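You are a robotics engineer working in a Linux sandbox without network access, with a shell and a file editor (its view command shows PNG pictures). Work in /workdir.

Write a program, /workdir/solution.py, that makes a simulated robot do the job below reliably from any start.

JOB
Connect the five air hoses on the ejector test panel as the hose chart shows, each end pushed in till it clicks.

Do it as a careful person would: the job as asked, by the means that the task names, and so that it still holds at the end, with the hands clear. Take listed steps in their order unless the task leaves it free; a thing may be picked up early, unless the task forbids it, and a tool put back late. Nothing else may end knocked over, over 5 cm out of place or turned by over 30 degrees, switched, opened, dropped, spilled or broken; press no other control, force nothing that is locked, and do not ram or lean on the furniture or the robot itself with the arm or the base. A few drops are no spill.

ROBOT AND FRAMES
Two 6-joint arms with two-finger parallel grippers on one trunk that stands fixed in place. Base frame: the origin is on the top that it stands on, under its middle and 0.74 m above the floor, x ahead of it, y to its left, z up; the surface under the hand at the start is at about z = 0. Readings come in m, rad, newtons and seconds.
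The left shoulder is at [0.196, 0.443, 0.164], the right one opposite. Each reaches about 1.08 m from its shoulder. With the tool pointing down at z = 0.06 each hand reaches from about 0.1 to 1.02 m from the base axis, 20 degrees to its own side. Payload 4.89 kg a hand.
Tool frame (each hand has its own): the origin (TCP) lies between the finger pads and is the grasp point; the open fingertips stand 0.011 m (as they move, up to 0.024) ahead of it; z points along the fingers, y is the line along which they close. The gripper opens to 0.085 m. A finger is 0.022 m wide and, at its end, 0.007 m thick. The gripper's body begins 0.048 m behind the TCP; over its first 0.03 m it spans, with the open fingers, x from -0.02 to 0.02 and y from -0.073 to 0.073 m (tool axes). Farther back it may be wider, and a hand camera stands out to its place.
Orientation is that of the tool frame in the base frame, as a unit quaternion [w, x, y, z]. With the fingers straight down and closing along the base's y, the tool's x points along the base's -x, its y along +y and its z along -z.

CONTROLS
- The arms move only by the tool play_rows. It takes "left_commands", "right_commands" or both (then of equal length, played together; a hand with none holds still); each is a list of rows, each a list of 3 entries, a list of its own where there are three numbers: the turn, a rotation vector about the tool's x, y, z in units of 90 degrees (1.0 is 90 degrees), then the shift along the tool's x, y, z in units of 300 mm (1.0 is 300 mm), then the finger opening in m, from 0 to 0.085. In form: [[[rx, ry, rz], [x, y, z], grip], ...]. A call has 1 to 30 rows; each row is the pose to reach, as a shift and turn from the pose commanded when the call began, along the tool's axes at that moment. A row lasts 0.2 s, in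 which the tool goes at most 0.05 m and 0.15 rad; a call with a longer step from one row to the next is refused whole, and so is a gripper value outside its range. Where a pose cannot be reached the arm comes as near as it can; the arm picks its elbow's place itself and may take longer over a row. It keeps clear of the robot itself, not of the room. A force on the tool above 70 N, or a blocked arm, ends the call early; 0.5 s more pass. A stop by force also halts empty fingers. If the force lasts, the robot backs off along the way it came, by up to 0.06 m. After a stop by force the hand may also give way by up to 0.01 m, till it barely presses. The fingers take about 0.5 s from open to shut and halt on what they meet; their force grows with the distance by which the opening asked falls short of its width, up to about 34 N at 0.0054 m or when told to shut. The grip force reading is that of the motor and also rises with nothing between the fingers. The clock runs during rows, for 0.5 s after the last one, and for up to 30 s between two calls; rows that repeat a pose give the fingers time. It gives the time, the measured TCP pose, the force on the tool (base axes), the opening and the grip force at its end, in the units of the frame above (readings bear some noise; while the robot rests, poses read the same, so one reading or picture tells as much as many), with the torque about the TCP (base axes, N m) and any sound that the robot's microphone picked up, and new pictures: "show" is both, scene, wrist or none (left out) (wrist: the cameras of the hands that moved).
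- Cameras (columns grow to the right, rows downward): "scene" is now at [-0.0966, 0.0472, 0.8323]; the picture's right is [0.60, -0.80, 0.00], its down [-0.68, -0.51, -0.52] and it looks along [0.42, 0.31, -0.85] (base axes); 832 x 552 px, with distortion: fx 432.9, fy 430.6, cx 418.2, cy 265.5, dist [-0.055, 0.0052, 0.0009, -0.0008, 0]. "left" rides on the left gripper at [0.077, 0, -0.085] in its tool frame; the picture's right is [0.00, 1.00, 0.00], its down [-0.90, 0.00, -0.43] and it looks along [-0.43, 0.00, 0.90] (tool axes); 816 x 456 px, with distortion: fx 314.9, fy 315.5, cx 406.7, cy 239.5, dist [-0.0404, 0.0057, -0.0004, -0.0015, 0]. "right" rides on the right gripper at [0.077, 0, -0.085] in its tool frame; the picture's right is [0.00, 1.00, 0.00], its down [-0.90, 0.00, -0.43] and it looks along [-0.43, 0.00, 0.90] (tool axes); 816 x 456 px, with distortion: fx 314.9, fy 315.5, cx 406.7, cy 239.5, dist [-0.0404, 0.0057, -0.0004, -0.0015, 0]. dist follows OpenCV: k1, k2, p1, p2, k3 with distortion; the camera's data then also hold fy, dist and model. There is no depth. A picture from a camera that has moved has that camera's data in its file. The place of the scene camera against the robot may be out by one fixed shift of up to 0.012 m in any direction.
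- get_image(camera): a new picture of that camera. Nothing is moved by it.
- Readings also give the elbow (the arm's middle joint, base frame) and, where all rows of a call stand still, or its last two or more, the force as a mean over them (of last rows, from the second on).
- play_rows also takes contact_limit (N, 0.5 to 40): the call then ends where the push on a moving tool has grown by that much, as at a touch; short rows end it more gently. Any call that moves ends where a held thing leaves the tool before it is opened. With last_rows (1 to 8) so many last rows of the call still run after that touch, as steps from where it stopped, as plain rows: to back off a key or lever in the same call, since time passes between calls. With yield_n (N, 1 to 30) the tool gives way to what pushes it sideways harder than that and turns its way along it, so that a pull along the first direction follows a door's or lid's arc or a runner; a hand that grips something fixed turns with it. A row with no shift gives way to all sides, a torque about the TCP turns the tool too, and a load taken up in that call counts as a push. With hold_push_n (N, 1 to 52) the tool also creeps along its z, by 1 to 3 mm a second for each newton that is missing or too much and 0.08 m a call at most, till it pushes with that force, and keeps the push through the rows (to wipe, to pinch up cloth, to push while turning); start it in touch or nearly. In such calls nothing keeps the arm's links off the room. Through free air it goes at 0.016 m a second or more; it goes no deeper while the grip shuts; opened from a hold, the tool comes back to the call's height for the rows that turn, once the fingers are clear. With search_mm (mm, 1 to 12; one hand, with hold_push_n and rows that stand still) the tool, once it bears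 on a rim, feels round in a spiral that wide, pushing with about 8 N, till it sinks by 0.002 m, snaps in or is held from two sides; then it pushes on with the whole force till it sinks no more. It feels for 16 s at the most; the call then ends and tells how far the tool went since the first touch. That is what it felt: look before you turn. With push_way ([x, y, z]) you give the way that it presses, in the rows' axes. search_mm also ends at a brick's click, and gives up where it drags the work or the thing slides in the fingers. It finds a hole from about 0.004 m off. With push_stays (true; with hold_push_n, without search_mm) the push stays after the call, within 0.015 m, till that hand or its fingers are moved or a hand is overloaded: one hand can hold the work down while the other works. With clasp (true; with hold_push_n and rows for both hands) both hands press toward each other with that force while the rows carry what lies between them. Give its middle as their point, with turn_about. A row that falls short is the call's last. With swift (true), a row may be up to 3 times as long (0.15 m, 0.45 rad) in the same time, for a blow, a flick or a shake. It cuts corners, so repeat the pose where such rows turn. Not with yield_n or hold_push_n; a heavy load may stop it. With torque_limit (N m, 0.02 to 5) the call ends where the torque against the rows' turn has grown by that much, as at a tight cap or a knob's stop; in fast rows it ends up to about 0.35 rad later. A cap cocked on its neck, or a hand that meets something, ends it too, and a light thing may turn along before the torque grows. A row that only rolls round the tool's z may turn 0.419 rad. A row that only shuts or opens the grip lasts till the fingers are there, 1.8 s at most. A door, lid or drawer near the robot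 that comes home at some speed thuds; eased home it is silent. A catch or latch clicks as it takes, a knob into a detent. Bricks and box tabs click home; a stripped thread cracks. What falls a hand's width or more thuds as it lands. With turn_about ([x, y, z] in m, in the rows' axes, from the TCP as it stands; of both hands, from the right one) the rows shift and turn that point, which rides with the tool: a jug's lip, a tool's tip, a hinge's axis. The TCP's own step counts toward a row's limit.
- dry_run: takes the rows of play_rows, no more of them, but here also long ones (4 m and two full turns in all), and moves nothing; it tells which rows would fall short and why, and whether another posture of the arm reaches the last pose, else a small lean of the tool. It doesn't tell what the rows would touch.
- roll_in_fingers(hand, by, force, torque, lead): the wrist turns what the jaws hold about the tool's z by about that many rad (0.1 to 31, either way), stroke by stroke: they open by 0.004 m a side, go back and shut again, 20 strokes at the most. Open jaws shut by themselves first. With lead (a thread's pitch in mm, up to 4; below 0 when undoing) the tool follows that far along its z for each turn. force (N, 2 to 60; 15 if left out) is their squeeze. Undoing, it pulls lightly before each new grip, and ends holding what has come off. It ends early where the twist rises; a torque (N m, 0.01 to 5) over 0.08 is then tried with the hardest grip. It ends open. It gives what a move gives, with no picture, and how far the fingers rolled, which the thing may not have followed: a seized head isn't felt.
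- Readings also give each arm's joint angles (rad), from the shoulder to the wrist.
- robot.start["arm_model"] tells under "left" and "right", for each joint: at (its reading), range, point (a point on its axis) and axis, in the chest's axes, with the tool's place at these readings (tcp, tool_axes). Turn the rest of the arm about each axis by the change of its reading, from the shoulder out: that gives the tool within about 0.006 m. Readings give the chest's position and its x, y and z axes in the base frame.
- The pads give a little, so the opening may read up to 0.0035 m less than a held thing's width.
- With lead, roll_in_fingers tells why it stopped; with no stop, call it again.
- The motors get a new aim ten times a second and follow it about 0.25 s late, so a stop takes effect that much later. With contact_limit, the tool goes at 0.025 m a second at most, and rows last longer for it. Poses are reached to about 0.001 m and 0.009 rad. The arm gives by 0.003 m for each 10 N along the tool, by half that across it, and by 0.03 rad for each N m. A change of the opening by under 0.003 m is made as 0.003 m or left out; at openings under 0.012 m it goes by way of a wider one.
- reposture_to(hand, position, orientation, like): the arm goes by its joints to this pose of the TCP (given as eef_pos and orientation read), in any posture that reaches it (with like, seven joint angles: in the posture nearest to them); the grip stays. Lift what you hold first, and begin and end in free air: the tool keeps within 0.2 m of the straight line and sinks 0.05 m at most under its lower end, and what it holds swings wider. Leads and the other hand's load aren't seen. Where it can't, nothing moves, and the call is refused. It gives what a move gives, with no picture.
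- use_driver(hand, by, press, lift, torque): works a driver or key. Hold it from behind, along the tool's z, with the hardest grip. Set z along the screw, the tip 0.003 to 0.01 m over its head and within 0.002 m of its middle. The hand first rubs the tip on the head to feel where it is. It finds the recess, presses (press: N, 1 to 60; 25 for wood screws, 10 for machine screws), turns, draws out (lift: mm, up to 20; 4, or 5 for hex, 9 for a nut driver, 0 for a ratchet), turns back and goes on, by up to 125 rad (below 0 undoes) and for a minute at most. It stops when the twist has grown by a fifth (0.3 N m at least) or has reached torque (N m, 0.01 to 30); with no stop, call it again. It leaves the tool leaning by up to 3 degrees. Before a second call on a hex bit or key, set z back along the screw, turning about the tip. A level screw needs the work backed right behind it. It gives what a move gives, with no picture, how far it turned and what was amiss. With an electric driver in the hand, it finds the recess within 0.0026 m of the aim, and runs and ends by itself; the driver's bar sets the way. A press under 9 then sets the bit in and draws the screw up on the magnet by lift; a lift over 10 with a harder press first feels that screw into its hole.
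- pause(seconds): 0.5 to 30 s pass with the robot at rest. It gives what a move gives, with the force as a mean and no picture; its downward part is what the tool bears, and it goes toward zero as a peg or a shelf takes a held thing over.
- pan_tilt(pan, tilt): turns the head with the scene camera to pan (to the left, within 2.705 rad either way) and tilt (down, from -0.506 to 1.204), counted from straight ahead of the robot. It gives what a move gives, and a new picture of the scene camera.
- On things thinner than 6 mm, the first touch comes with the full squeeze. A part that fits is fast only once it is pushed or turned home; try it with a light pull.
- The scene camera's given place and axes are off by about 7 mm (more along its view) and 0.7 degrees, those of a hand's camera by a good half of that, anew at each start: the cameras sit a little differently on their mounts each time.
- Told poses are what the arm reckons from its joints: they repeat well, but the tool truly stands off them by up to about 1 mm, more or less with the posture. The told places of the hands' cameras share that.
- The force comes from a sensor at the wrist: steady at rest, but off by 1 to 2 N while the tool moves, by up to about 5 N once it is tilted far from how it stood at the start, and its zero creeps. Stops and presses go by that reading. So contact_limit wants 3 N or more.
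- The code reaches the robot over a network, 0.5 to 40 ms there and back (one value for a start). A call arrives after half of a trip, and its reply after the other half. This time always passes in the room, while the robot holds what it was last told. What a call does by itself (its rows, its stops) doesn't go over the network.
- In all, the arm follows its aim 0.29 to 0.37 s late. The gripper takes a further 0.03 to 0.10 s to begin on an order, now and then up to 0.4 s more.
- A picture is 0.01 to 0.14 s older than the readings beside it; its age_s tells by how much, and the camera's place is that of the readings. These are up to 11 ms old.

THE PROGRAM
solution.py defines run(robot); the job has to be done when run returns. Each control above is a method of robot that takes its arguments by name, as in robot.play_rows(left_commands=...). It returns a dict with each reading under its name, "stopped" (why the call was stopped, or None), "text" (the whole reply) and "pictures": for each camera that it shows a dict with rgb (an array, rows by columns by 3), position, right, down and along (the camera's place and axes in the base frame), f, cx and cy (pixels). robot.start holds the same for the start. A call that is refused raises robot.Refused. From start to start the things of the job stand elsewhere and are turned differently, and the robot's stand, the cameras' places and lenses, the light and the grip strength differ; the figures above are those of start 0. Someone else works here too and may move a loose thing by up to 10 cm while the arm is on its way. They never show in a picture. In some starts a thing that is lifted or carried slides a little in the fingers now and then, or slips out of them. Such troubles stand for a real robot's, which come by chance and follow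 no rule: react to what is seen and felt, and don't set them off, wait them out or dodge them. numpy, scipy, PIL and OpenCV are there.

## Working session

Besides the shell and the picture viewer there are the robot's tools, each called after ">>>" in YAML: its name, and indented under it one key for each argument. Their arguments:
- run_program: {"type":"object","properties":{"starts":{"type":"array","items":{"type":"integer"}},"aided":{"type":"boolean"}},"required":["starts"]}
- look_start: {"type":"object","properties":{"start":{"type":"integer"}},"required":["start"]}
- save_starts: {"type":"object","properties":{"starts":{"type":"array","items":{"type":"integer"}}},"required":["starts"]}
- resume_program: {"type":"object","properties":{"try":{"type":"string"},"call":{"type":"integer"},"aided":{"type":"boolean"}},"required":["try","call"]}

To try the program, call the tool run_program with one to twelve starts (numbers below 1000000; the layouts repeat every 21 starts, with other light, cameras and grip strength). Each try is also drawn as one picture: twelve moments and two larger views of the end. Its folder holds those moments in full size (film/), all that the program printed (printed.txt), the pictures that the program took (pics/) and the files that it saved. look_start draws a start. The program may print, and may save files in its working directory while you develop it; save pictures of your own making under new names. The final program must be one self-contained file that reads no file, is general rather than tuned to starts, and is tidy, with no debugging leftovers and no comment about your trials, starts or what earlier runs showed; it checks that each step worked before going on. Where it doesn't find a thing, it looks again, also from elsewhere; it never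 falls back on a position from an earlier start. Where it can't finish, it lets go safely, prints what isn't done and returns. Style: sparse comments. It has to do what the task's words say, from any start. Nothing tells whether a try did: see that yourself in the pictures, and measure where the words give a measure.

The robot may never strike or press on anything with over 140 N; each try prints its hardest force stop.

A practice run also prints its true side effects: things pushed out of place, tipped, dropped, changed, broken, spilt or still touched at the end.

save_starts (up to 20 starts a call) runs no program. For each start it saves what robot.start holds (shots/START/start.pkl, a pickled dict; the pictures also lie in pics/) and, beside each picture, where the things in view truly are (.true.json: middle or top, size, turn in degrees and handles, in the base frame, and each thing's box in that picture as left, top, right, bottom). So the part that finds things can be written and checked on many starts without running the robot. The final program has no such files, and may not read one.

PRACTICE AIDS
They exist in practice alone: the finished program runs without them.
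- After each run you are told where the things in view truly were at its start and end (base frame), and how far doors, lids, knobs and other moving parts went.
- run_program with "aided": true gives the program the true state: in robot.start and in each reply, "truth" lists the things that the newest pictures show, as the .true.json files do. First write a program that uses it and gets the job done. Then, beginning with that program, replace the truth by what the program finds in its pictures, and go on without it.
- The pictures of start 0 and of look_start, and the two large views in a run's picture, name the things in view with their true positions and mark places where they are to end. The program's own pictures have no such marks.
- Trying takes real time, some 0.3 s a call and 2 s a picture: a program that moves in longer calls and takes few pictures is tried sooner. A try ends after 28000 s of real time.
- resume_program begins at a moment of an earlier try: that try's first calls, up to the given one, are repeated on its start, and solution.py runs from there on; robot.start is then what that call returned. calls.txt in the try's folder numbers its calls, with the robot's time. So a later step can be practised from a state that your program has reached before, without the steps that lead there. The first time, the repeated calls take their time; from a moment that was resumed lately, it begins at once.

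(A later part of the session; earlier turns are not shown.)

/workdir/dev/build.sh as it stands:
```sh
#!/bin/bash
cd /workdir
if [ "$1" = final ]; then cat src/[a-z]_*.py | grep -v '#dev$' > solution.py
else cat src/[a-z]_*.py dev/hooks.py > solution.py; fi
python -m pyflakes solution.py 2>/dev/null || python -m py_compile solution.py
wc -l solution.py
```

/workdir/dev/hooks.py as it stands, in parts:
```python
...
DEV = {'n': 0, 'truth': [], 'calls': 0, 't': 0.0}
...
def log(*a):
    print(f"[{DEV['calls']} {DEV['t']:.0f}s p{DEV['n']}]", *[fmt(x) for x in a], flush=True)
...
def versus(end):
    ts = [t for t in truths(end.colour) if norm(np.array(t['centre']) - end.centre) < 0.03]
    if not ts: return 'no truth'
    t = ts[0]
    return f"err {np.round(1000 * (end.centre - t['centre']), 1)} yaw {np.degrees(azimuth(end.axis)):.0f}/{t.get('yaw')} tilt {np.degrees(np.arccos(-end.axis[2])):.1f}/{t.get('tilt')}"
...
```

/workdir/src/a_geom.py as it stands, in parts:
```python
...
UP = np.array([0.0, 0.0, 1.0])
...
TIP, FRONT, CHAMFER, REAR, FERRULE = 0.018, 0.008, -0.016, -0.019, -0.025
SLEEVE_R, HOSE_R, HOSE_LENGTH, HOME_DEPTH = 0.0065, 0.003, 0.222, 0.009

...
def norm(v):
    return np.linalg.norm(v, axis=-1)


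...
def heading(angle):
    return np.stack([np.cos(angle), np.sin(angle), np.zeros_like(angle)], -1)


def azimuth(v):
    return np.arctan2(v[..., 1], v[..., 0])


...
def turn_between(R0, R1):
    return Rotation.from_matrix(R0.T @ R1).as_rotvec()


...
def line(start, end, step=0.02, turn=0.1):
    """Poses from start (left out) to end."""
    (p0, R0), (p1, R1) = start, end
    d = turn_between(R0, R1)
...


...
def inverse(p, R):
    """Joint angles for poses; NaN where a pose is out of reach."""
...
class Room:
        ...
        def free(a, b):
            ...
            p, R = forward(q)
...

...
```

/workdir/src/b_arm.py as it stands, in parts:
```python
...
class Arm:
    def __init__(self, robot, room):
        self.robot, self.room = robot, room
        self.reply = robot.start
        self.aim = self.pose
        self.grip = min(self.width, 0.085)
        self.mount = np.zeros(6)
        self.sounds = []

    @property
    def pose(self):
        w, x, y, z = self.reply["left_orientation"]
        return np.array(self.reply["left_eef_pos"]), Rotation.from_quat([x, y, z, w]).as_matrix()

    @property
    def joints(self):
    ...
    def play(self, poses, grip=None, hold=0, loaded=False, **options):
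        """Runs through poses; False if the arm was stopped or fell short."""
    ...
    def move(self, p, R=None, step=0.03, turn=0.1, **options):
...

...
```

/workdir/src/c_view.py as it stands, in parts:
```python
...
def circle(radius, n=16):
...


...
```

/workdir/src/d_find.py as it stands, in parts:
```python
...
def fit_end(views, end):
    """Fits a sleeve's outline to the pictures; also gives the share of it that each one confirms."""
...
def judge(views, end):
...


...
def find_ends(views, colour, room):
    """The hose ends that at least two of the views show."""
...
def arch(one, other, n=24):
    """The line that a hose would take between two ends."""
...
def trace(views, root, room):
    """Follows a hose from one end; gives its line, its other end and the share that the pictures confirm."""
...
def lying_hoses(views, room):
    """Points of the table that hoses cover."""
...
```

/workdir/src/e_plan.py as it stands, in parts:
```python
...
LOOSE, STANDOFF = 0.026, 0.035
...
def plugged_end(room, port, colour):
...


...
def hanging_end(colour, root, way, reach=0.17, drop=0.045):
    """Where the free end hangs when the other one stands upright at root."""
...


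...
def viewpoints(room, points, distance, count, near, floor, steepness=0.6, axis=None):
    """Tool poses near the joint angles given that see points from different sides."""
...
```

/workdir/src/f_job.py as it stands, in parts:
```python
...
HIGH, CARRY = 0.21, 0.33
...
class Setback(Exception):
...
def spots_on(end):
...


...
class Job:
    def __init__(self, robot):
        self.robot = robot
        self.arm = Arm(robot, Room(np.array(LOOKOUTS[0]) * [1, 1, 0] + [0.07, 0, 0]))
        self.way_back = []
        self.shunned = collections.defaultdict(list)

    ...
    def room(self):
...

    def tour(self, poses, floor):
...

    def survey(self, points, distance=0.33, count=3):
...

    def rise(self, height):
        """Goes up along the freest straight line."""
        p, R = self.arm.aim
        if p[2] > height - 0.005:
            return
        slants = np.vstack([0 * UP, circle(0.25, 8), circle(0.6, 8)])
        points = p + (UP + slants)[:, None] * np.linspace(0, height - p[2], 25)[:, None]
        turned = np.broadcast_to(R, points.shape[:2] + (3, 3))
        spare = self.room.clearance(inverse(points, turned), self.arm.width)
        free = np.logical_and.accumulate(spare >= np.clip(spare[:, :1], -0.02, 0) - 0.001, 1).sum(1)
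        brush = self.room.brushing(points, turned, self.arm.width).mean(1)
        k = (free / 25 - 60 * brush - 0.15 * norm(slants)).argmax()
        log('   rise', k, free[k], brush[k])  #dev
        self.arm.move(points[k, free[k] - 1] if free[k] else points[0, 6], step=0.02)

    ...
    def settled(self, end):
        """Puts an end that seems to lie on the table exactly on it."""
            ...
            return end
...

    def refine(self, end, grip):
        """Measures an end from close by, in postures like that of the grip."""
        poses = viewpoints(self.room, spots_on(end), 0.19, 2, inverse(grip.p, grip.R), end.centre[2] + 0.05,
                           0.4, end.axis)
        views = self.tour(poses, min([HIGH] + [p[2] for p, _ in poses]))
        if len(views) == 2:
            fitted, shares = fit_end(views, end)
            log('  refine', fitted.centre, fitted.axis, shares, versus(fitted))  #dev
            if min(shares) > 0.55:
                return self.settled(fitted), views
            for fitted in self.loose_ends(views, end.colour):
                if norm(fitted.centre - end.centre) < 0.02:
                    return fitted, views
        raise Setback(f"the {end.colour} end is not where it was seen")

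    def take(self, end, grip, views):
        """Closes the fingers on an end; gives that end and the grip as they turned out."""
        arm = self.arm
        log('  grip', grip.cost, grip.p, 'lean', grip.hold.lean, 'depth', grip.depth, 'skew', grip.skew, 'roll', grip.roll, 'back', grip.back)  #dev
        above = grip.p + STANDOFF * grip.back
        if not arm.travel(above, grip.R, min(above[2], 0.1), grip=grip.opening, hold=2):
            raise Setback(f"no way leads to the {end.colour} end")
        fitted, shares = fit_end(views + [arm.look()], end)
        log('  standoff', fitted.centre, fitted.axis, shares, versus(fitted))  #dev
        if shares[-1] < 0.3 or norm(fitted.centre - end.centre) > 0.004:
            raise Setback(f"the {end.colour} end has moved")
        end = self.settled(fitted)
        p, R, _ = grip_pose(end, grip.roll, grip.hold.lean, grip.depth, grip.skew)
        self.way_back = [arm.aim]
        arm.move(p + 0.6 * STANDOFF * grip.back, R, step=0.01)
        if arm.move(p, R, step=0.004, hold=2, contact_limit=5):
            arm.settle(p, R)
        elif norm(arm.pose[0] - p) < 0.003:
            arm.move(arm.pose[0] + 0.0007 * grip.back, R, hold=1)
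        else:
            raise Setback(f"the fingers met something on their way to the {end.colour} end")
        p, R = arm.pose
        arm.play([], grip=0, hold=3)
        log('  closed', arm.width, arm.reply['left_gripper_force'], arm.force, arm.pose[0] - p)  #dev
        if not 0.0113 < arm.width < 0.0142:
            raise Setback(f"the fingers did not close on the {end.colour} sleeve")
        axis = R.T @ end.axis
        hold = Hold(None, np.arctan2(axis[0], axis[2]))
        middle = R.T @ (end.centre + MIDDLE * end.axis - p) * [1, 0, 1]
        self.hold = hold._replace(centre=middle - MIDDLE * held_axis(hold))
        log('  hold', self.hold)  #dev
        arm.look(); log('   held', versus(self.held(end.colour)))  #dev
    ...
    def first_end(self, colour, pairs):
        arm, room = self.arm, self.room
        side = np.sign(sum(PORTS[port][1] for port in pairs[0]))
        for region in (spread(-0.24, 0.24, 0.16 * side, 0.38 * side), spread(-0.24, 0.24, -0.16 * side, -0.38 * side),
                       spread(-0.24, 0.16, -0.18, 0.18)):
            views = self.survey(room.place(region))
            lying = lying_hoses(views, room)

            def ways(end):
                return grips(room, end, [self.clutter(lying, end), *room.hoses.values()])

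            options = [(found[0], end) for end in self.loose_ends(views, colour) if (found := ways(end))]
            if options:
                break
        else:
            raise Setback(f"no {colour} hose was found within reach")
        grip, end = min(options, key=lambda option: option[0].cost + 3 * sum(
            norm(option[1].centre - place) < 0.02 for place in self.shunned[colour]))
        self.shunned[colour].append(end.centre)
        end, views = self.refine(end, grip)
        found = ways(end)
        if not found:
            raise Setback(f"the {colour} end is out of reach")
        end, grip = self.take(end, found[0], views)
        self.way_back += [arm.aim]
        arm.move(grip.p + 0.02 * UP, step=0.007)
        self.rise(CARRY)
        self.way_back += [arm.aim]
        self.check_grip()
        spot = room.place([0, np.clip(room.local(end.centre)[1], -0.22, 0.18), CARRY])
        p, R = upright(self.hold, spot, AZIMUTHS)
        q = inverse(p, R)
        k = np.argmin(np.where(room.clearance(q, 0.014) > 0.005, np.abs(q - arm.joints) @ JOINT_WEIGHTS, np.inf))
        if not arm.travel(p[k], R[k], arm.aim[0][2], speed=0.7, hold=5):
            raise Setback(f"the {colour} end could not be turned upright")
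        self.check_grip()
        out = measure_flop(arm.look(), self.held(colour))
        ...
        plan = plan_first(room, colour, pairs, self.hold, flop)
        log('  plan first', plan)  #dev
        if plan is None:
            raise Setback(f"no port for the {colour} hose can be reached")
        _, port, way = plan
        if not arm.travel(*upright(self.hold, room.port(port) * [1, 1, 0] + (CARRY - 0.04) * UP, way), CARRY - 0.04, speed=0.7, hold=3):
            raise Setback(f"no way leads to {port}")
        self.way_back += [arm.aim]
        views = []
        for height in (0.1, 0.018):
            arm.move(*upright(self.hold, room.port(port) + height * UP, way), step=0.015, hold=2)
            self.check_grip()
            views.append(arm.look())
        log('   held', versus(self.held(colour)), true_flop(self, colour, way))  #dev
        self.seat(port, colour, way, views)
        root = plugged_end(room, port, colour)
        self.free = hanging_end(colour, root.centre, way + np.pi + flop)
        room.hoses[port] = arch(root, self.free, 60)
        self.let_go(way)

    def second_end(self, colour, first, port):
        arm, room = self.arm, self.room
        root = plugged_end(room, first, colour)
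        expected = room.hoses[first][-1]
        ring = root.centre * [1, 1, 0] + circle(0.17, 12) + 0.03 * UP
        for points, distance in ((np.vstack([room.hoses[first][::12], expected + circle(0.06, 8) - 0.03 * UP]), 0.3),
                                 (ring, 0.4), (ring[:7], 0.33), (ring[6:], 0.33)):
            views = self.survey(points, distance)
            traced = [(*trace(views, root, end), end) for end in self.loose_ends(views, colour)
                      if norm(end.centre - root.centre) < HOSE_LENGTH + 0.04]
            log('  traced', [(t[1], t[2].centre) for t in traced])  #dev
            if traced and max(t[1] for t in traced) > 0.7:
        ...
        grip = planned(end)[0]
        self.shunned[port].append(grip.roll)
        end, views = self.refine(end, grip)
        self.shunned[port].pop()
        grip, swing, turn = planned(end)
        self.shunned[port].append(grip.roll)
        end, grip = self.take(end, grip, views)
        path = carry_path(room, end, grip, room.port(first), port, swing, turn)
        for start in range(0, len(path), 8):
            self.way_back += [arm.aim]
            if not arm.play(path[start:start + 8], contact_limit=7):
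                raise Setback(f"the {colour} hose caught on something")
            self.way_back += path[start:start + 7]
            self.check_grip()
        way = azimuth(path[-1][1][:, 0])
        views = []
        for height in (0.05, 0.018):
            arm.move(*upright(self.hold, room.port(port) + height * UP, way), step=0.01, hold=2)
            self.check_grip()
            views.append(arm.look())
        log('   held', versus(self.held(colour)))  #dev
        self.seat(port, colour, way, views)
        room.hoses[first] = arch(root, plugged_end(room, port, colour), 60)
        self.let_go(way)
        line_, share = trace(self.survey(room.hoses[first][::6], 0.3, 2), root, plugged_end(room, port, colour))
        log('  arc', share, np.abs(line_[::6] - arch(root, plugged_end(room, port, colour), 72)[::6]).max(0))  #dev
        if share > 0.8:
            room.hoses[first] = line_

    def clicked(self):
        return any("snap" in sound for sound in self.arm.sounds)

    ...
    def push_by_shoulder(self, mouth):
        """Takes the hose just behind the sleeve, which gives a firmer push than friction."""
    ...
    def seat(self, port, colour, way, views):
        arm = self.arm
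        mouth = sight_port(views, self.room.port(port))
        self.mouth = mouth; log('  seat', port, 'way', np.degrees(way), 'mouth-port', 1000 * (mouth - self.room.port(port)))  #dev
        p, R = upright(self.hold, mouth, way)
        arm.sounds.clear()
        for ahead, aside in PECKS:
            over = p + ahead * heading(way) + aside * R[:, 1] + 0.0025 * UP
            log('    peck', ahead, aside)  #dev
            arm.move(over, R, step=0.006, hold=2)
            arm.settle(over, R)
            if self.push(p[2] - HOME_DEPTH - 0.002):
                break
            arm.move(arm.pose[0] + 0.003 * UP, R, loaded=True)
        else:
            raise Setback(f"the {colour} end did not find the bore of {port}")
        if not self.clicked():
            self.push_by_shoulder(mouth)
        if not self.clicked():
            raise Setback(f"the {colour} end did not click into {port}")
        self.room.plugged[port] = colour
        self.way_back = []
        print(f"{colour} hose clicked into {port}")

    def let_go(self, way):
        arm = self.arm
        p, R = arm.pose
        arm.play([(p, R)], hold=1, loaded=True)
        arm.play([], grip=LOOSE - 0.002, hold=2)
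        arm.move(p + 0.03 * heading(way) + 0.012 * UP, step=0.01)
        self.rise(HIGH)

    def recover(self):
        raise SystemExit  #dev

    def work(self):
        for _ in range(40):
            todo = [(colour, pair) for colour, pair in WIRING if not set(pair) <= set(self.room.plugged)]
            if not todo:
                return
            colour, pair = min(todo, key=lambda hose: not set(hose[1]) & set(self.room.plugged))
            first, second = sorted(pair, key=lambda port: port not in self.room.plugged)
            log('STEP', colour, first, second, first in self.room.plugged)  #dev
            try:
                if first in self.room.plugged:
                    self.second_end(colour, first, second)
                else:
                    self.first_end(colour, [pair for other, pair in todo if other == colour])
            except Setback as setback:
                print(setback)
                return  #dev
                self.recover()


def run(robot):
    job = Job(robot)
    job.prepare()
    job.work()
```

View /workdir/dev/m1.png

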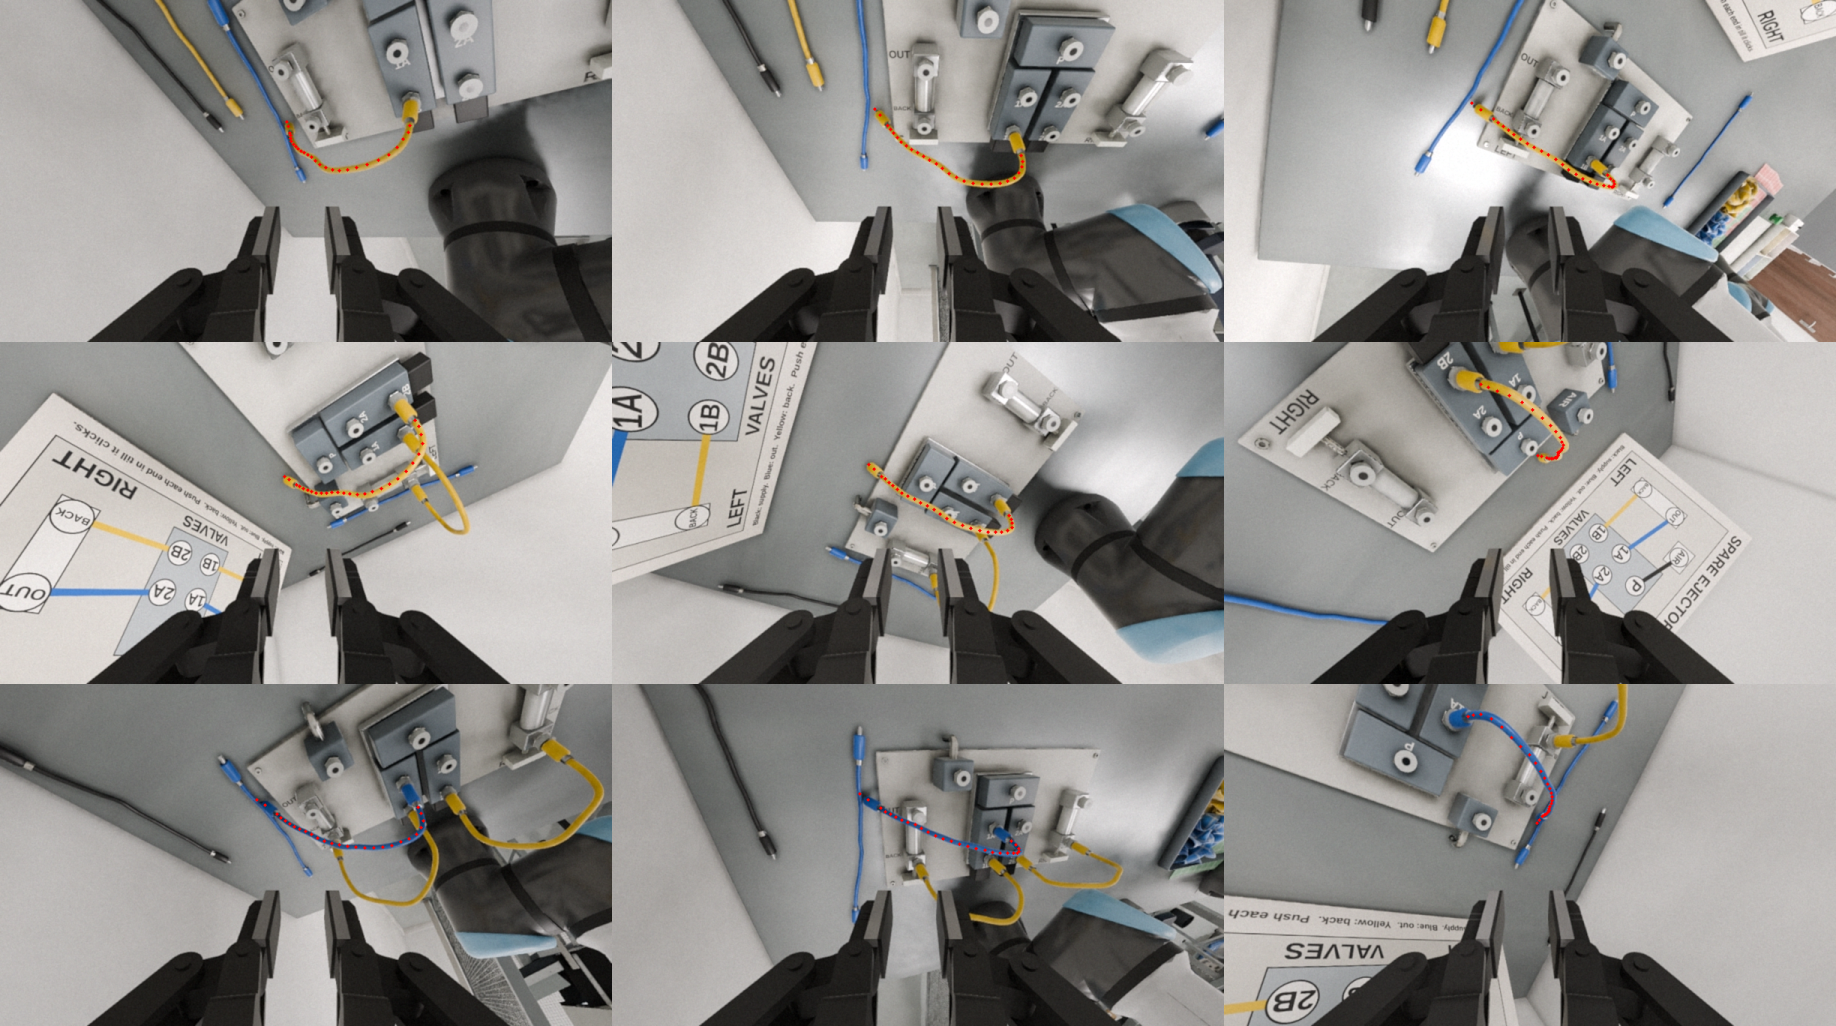

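```bash
cd /workdir; python - <<'EOF'
s=open('src/a_geom.py').read()
s=s.replace("0.0065, 0.003, 0.222, 0.009","0.0065, 0.003, 0.22, 0.009")
open('src/a_geom.py','w').write(s)

s=open('src/b_arm.py').read()
s=s.replace('''        self.sounds = []

''','''        self.sounds, self.trail = [], []

''',1)
s=s.replace('''                self.aim = self.pose
                return False
        return True
''','''                self.aim = self.pose
                self.trail += part[:np.argmin([norm(at - p) + 0.1 * norm(turn_between(turned, R)) for at, turned in part])]
                return False
            self.trail += part
        return True

    def follow(self, poses, **options):
        """Like play, for poses that may lie far apart, and in short calls."""
        path = [pose for a, b in zip([self.aim] + poses, poses) for pose in line(a, b, 0.03, 0.13)]
        return all(self.play(path[first:first + 8], **options) for first in range(0, len(path), 8))
''',1)
open('src/b_arm.py','w').write(s)

s=open('src/f_job.py').read()
a=s.index('    def refine('); b=s.index('    def take(')
s=s[:a]+'''    def refine(self, end, grip):
        """Measures an end from close by, in postures like that of the grip."""
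        poses = viewpoints(self.room, spots_on(end), 0.19, 4, inverse(grip.p, grip.R), end.centre[2] + 0.05,
                           0.4, end.axis)
        views = []
        for p, R in poses:
            views += self.tour([(p, R)], min(p[2], HIGH))
            if len(views) < 2:
                continue
            for guess in itertools.chain([end], (near for near in find_ends(views, end.colour, self.room)
                                                 if norm(near.centre - end.centre) < 0.015)):
                fitted, shares = fit_end(views, fit_end(views, guess)[0])
                log('  refine', fitted.centre, fitted.axis, shares, versus(fitted))  #dev
                if sorted(shares)[-2] > 0.7:
                    return self.settled(fitted), [view for view, share in zip(views, shares) if share > 0.5]
        raise Setback(f"the {end.colour} end is not where it was seen")

'''+s[b:]
s=s.replace('''        self.way_back = [arm.aim]
        arm.move(p + 0.6''','''        self.standoff = arm.aim
        arm.move(p + 0.6''')
s=s.replace('''        p, R = arm.pose
        arm.play([], grip=0, hold=3)
        log('  closed\'''','''        p, R = arm.pose
        arm.play([], grip=0, hold=3)
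        arm.trail.clear()
        log('  closed\'''')
s=s.replace('''        self.way_back += [arm.aim]
        arm.move(grip.p + 0.02 * UP, step=0.007)
        self.rise(CARRY)
        self.way_back += [arm.aim]
''','''        arm.move(grip.p + 0.02 * UP, step=0.02)
        if not self.rise(CARRY, contact_limit=6):
            raise Setback(f"the {colour} hose caught on something")
''')
s=s.replace('''        self.way_back += [arm.aim]
        views = []''','''        views = []''')
s=s.replace('''    def rise(self, height):''','''    def rise(self, height, **options):''')
s=s.replace('''        if p[2] > height - 0.005:
            return
''','''        if p[2] > height - 0.005:
            return True
''')
s=s.replace('''        self.arm.move(points[k, free[k] - 1] if free[k] else points[0, 6], step=0.02)''','''        return self.arm.move(points[k, free[k] - 1] if free[k] else points[0, 6], step=0.02, **options)''')
s=s.replace('''        self.free = hanging_end(colour, root.centre, way + np.pi + flop)
        room.hoses[port] = arch(root, self.free, 60)''','''        room.hoses[port] = arch(root, hanging_end(colour, root.centre, way + np.pi + flop), 60)''')
a=s.index('        expected = room.hoses[first][-1]'); b=s.index('        lying = lying_hoses(views, room)\n\n        def planned')
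s=s[:a]+'''        own, end, views = self.follow_hose(root, first)
'''+s[b:]
s=s.replace('''    def second_end(self, colour, first, port):''','''    def follow_hose(self, root, port):
        """Looks at the hose in a port from more and more sides; gives its line, its other end and the views."""
        ring = root.centre * [1, 1, 0] + circle(0.17, 12) + 0.03 * UP
        views, expected = [], self.room.hoses[port]
        for points, distance in ((np.vstack([expected[::6], expected[-1] + circle(0.04, 6) - 0.03 * UP]), 0.3),
                                 (ring, 0.4), (ring[:7], 0.33), (ring[6:], 0.33)):
            views = views[-3:] + self.survey(points, distance)
            if len(views) < 3:
                continue
            own, end, share = trace(views, root, self.room)
            log('  traced', share, end.centre, end.axis, versus(end))  #dev
            if share > 0.9 and (judge(views, end) > 0.3).sum() >= 2:
                return own, end, views
        raise Setback(f"the hose in {port} could not be followed to its other end")

    def second_end(self, colour, first, port):''')
a=s.index('        for start in range(0, len(path), 8):'); b=s.index('        way = azimuth(path[-1][1][:, 0])')
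s=s[:a]+'''        if not arm.follow(path, contact_limit=7):
            raise Setback(f"the {colour} hose caught on something")
'''+s[b:]
a=s.index('        line_, share = trace(self.survey'); b=s.index('    def clicked')
s=s[:a]+'''        own, end, _ = self.follow_hose(root, first)
        log('  arc', np.abs(own[::6] - arch(root, plugged_end(room, port, colour), 73)[::6]).max(0), 1000 * (end.centre - plugged_end(room, port, colour).centre))  #dev
        room.hoses[first] = own

'''+s[b:]
s=s.replace('''        self.way_back = []
        print(f"{colour} hose clicked''','''        print(f"{colour} hose clicked''')
s=s.replace('''        self.way_back = []
        self.shunned''','''        self.standoff, self.hold = None, None
        self.shunned''')
s=s.replace('''        arm.sounds.clear()
        for ahead''','''        arm.sounds.clear()
        trail = list(arm.trail)
        for ahead''')
s=s.replace('''        else:
            raise Setback(f"the {colour} end did not find the bore of {port}")
        if not self.clicked():
            self.push_by_shoulder(mouth)
        if not self.clicked():
''','''        else:
            arm.trail = trail
            raise Setback(f"the {colour} end did not find the bore of {port}")
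        if not self.clicked():
            self.push_by_shoulder(mouth)
        if not self.clicked():
            arm.trail = trail
''')
s=s.replace('''        arm.move(p + 0.03 * heading(way) + 0.012 * UP, step=0.01)
        self.rise(HIGH)

    def recover(self):
        raise SystemExit  #dev
''','''        arm.move(p + 0.03 * heading(way) + 0.012 * UP, step=0.01)
        self.standoff = None
        self.rise(HIGH)

    def recover(self):
        """Takes what the hand holds back to where it came from, and lets go."""
        arm = self.arm
        if arm.grip == 0:
            if arm.width < 0.003 or not arm.follow(arm.trail[::-1], contact_limit=8):
                self.standoff = None if arm.trail else self.standoff
            arm.aim = arm.pose
            arm.play([], grip=LOOSE + 0.006, hold=3)
        if self.standoff:
            arm.follow([self.standoff], contact_limit=8)
        self.standoff = None
        self.rise(HIGH)
        arm.play([], grip=LOOSE)
''')
s=s.replace('''                return  #dev
''','''                log('SETBACK', setback); DEV['setbacks'] = DEV.get('setbacks', 0) + 1  #dev
                if DEV['setbacks'] > 3: return  #dev
''')
s=s.replace('''    job.work()
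''','''    job.work()
    log('DONE', len(job.room.plugged), 'setbacks', DEV.get('setbacks', 0))  #dev
''')
open('src/f_job.py','w').write(s)
EOF
dev/build.sh
```

```text
1469 solution.py
```

>>> run_program:
  starts: [0,1,2,3]
  aided: true

```text
start 0: the program crashed; ended at 6 s after 3 calls; force stops 0; side effects: none; picture: runs/014_start0/film.png
truly, at the start (base frame, m): black hose middle [0.442, 0.795, 0.004]; black hose end middle [0.309, 0.78, 0.007], turned -82.0 degrees; black hose end middle [0.575, 0.816, 0.007], turned -82.0 degrees; blue hose middle [0.296, 0.665, 0.004]; blue hose end middle [0.163, 0.687, 0.006], turned -98.0 degrees; blue hose end middle [0.429, 0.649, 0.006], turned -98.0 degrees; yellow hose middle [0.45, 0.725, 0.004]; yellow hose end middle [0.316, 0.721, 0.007], turned -87.0 degrees; yellow hose end middle [0.584, 0.735, 0.007], turned -87.0 degrees; blue hose middle [0.377, 0.142, 0.004]; blue hose end middle [0.243, 0.138, 0.006], turned -87.0 degrees; blue hose end middle [0.511, 0.152, 0.006], turned -87.0 degrees; yellow hose middle [0.31, 0.217, 0.004]; yellow hose end middle [0.179, 0.244, 0.007], turned -100.0 degrees; yellow hose end middle [0.443, 0.195, 0.007], turned -100.0 degrees; yellow cloth middle [0.344, -0.137, 0.021], its own corners [[0.382, -0.096, 0.055], [0.292, -0.062, 0.03], [0.294, -0.196, 0.005], [0.382, -0.23, 0.014]], 29% lying open
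truly, at the end (base frame, m): black hose middle [0.442, 0.795, 0.004]; black hose end middle [0.309, 0.78, 0.007], turned -82.0 degrees; black hose end middle [0.575, 0.816, 0.007], turned -82.0 degrees; blue hose middle [0.296, 0.665, 0.004]; blue hose end middle [0.163, 0.687, 0.006], turned -98.0 degrees; blue hose end middle [0.429, 0.649, 0.006], turned -98.0 degrees; yellow hose middle [0.45, 0.725, 0.004]; yellow hose end middle [0.316, 0.721, 0.007], turned -87.0 degrees; yellow hose end middle [0.584, 0.735, 0.007], turned -87.0 degrees; blue hose middle [0.377, 0.142, 0.004]; blue hose end middle [0.243, 0.138, 0.006], turned -87.0 degrees; blue hose end middle [0.511, 0.152, 0.006], turned -87.0 degrees; yellow hose middle [0.31, 0.217, 0.004]; yellow hose end middle [0.179, 0.244, 0.007], turned -100.0 degrees; yellow hose end middle [0.443, 0.195, 0.007], turned -100.0 degrees; hose chart middle [0.642, 0.452, 0.133], turned -90.0 degrees
Traceback (most recent call last):
  File "solution.py", line 1418, in run
    job.prepare()
    ~~~~~~~~~~~^^
  File "solution.py", line 1101, in prepare
    views = self.tour([camera_pose(eye, eye * [1, 1, 0], [1, 0, 0])], 0.2)
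  File "solution.py", line 1073, in tour
    return [self.arm.look() for p, R in poses if self.arm.travel(p, R, floor, hold=2)]
            ~~~~~~~~~~~~~^^
  File "solution.py", line 1449, in look
    plugged=dict(self.room.plugged), hoses=dict(self.room.hoses), joints=self.joints, hold=tuple(getattr(DEV.get('job'), 'hold', ()))), open(f"v_{DEV['n']:03d}.pkl", 'wb'))
                                                                                           ~~~~~^^^^^^^^^^^^^^^^^^^^^^^^^^^^^^^^^^^^^
TypeError: 'NoneType' object is not iterable

start 1: the program crashed; ended at 5 s after 3 calls; force stops 0; side effects: none; picture: runs/014_start1/film.png
truly, at the start (base frame, m): black hose middle [0.263, 0.656, 0.005]; black hose end middle [0.151, 0.582, 0.007], turned 123.0 degrees; black hose end middle [0.379, 0.723, 0.008], turned 120.0 degrees; blue hose middle [0.267, 0.654, 0.007]; blue hose end middle [0.158, 0.731, 0.006], turned -126.0 degrees; blue hose end middle [0.386, 0.59, 0.006], turned -117.0 degrees; yellow hose middle [0.343, 0.68, 0.009]; yellow hose end middle [0.214, 0.716, 0.007], turned -110.0 degrees; yellow hose end middle [0.475, 0.655, 0.006], turned -101.0 degrees; blue hose middle [0.499, 0.121, 0.004]; blue hose end middle [0.365, 0.121, 0.006], turned -89.0 degrees; blue hose end middle [0.633, 0.129, 0.006], turned -88.0 degrees; yellow hose middle [0.29, 0.132, 0.004]; yellow hose end middle [0.165, 0.18, 0.007], turned -109.0 degrees; yellow hose end middle [0.417, 0.089, 0.007], turned -109.0 degrees; yellow cloth middle [0.344, -0.187, 0.021], its own corners [[0.382, -0.146, 0.055], [0.292, -0.112, 0.03], [0.294, -0.246, 0.005], [0.382, -0.28, 0.014]], 29% lying open
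truly, at the end (base frame, m): black hose middle [0.263, 0.656, 0.005]; black hose end middle [0.151, 0.582, 0.007], turned 123.0 degrees; black hose end middle [0.379, 0.723, 0.008], turned 120.0 degrees; blue hose middle [0.267, 0.654, 0.007]; blue hose end middle [0.158, 0.731, 0.006], turned -126.0 degrees; blue hose end middle [0.386, 0.59, 0.006], turned -117.0 degrees; yellow hose middle [0.343, 0.68, 0.009]; yellow hose end middle [0.214, 0.716, 0.007], turned -110.0 degrees; yellow hose end middle [0.475, 0.655, 0.006], turned -101.0 degrees; blue hose middle [0.499, 0.121, 0.004]; blue hose end middle [0.365, 0.121, 0.006], turned -89.0 degrees; blue hose end middle [0.633, 0.129, 0.006], turned -88.0 degrees; yellow hose middle [0.29, 0.132, 0.004]; yellow hose end middle [0.165, 0.18, 0.007], turned -109.0 degrees; yellow hose end middle [0.417, 0.089, 0.007], turned -109.0 degrees; hose chart middle [0.642, 0.402, 0.133], turned -90.0 degrees
Traceback (most recent call last):
  File "solution.py", line 1418, in run
    job.prepare()
    ~~~~~~~~~~~^^
  File "solution.py", line 1101, in prepare
    views = self.tour([camera_pose(eye, eye * [1, 1, 0], [1, 0, 0])], 0.2)
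  File "solution.py", line 1073, in tour
    return [self.arm.look() for p, R in poses if self.arm.travel(p, R, floor, hold=2)]
            ~~~~~~~~~~~~~^^
  File "solution.py", line 1449, in look
    plugged=dict(self.room.plugged), hoses=dict(self.room.hoses), joints=self.joints, hold=tuple(getattr(DEV.get('job'), 'hold', ()))), open(f"v_{DEV['n']:03d}.pkl", 'wb'))
                                                                                           ~~~~~^^^^^^^^^^^^^^^^^^^^^^^^^^^^^^^^^^^^^
TypeError: 'NoneType' object is not iterable

start 2: the program crashed; ended at 5 s after 3 calls; force stops 0; side effects: none; picture: runs/014_start2/film.png
truly, at the start (base frame, m): black hose middle [0.301, 0.689, 0.007]; black hose end middle [0.203, 0.598, 0.007], turned -41.0 degrees; black hose end middle [0.395, 0.786, 0.007], turned -51.0 degrees; blue hose middle [0.444, 0.633, 0.004]; blue hose end middle [0.311, 0.61, 0.006], turned -79.0 degrees; blue hose end middle [0.575, 0.662, 0.006], turned -79.0 degrees; yellow hose middle [0.342, 0.694, 0.004]; yellow hose end middle [0.21, 0.721, 0.007], turned -100.0 degrees; yellow hose end middle [0.474, 0.675, 0.007], turned -99.0 degrees; blue hose middle [0.406, 0.098, 0.004]; blue hose end middle [0.277, 0.136, 0.006], turned -105.0 degrees; blue hose end middle [0.536, 0.067, 0.006], turned -105.0 degrees; yellow hose middle [0.276, 0.198, 0.004]; yellow hose end middle [0.142, 0.199, 0.007], turned -89.0 degrees; yellow hose end middle [0.41, 0.202, 0.007], turned -89.0 degrees; yellow cloth middle [0.344, -0.187, 0.021], its own corners [[0.382, -0.146, 0.055], [0.292, -0.112, 0.03], [0.294, -0.246, 0.005], [0.382, -0.28, 0.014]], 29% lying open
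truly, at the end (base frame, m): black hose middle [0.301, 0.689, 0.007]; black hose end middle [0.203, 0.598, 0.007], turned -41.0 degrees; black hose end middle [0.395, 0.786, 0.007], turned -51.0 degrees; blue hose middle [0.444, 0.633, 0.004]; blue hose end middle [0.311, 0.61, 0.006], turned -79.0 degrees; blue hose end middle [0.575, 0.662, 0.006], turned -79.0 degrees; yellow hose middle [0.342, 0.694, 0.004]; yellow hose end middle [0.21, 0.721, 0.007], turned -100.0 degrees; yellow hose end middle [0.474, 0.675, 0.007], turned -99.0 degrees; blue hose middle [0.406, 0.098, 0.004]; blue hose end middle [0.277, 0.136, 0.006], turned -105.0 degrees; blue hose end middle [0.536, 0.067, 0.006], turned -105.0 degrees; yellow hose middle [0.276, 0.198, 0.004]; yellow hose end middle [0.142, 0.199, 0.007], turned -89.0 degrees; yellow hose end middle [0.41, 0.202, 0.007], turned -89.0 degrees; hose chart middle [0.642, 0.402, 0.133], turned -90.0 degrees
Traceback (most recent call last):
  File "solution.py", line 1418, in run
    job.prepare()
    ~~~~~~~~~~~^^
  File "solution.py", line 1101, in prepare
    views = self.tour([camera_pose(eye, eye * [1, 1, 0], [1, 0, 0])], 0.2)
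  File "solution.py", line 1073, in tour
    return [self.arm.look() for p, R in poses if self.arm.travel(p, R, floor, hold=2)]
            ~~~~~~~~~~~~~^^
  File "solution.py", line 1449, in look
    plugged=dict(self.room.plugged), hoses=dict(self.room.hoses), joints=self.joints, hold=tuple(getattr(DEV.get('job'), 'hold', ()))), open(f"v_{DEV['n']:03d}.pkl", 'wb'))
                                                                                           ~~~~~^^^^^^^^^^^^^^^^^^^^^^^^^^^^^^^^^^^^^
TypeError: 'NoneType' object is not iterable

start 3: the program crashed; ended at 5 s after 3 calls; force stops 0; side effects: none; picture: runs/014_start3/film.png
truly, at the start (base frame, m): black hose middle [0.262, 0.686, 0.005]; black hose end middle [0.13, 0.66, 0.006], turned -79.0 degrees; black hose end middle [0.393, 0.714, 0.007], turned -81.0 degrees; blue hose middle [0.361, 0.635, 0.004]; blue hose end middle [0.227, 0.633, 0.006], turned -88.0 degrees; blue hose end middle [0.495, 0.643, 0.006], turned -88.0 degrees; yellow hose middle [0.362, 0.707, 0.004]; yellow hose end middle [0.229, 0.728, 0.006], turned -100.0 degrees; yellow hose end middle [0.495, 0.7, 0.006], turned -92.0 degrees; blue hose middle [0.285, 0.148, 0.004]; blue hose end middle [0.155, 0.18, 0.006], turned -104.0 degrees; blue hose end middle [0.418, 0.129, 0.006], turned -98.0 degrees; yellow hose middle [0.338, 0.161, 0.007]; yellow hose end middle [0.204, 0.151, 0.007], turned 90.0 degrees; yellow hose end middle [0.472, 0.166, 0.007], turned 93.0 degrees; yellow cloth middle [0.344, -0.187, 0.021], its own corners [[0.382, -0.146, 0.055], [0.292, -0.112, 0.03], [0.294, -0.246, 0.005], [0.382, -0.28, 0.014]], 29% lying open
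truly, at the end (base frame, m): black hose middle [0.262, 0.686, 0.005]; black hose end middle [0.13, 0.66, 0.006], turned -79.0 degrees; black hose end middle [0.393, 0.714, 0.007], turned -81.0 degrees; blue hose middle [0.361, 0.635, 0.004]; blue hose end middle [0.227, 0.633, 0.006], turned -88.0 degrees; blue hose end middle [0.495, 0.643, 0.006], turned -88.0 degrees; yellow hose middle [0.362, 0.707, 0.004]; yellow hose end middle [0.229, 0.728, 0.006], turned -100.0 degrees; yellow hose end middle [0.495, 0.7, 0.006], turned -92.0 degrees; blue hose middle [0.285, 0.148, 0.004]; blue hose end middle [0.155, 0.18, 0.006], turned -104.0 degrees; blue hose end middle [0.418, 0.129, 0.006], turned -98.0 degrees; yellow hose middle [0.338, 0.161, 0.007]; yellow hose end middle [0.204, 0.151, 0.007], turned 90.0 degrees; yellow hose end middle [0.472, 0.166, 0.007], turned 93.0 degrees; hose chart middle [0.642, 0.402, 0.133], turned -90.0 degrees
Traceback (most recent call last):
  File "solution.py", line 1418, in run
    job.prepare()
    ~~~~~~~~~~~^^
  File "solution.py", line 1101, in prepare
    views = self.tour([camera_pose(eye, eye * [1, 1, 0], [1, 0, 0])], 0.2)
  File "solution.py", line 1073, in tour
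    return [self.arm.look() for p, R in poses if self.arm.travel(p, R, floor, hold=2)]
            ~~~~~~~~~~~~~^^
  File "solution.py", line 1449, in look
    plugged=dict(self.room.plugged), hoses=dict(self.room.hoses), joints=self.joints, hold=tuple(getattr(DEV.get('job'), 'hold', ()))), open(f"v_{DEV['n']:03d}.pkl", 'wb'))
                                                                                           ~~~~~^^^^^^^^^^^^^^^^^^^^^^^^^^^^^^^^^^^^^
TypeError: 'NoneType' object is not iterable
```

```bash
cd /workdir; sed -i "s/hold=tuple(getattr(DEV.get('job'), 'hold', ()))/hold=tuple(DEV['job'].hold or ())/" dev/hooks.py; dev/build.sh; wc -l src/*
cat > dev/sum.sh <<'EOF'
#!/bin/bash
# summary of runs
for d in /workdir/runs/$1*; do echo "== $d"; grep -E "SETBACK|DONE|Error|!!|shoulder|wiggle|peck" $d/printed.txt | grep -v "None (heard: snap)" | grep -v "peck 0.0000 0.0000" | cut -c1-${2:-200} | head -${3:-30}; done
EOF
chmod +x dev/sum.sh
```

```text
1469 solution.py
  291 src/a_geom.py
   97 src/b_arm.py
  162 src/c_view.py
  244 src/d_find.py
  213 src/e_plan.py
  413 src/f_job.py
 1420 total
```

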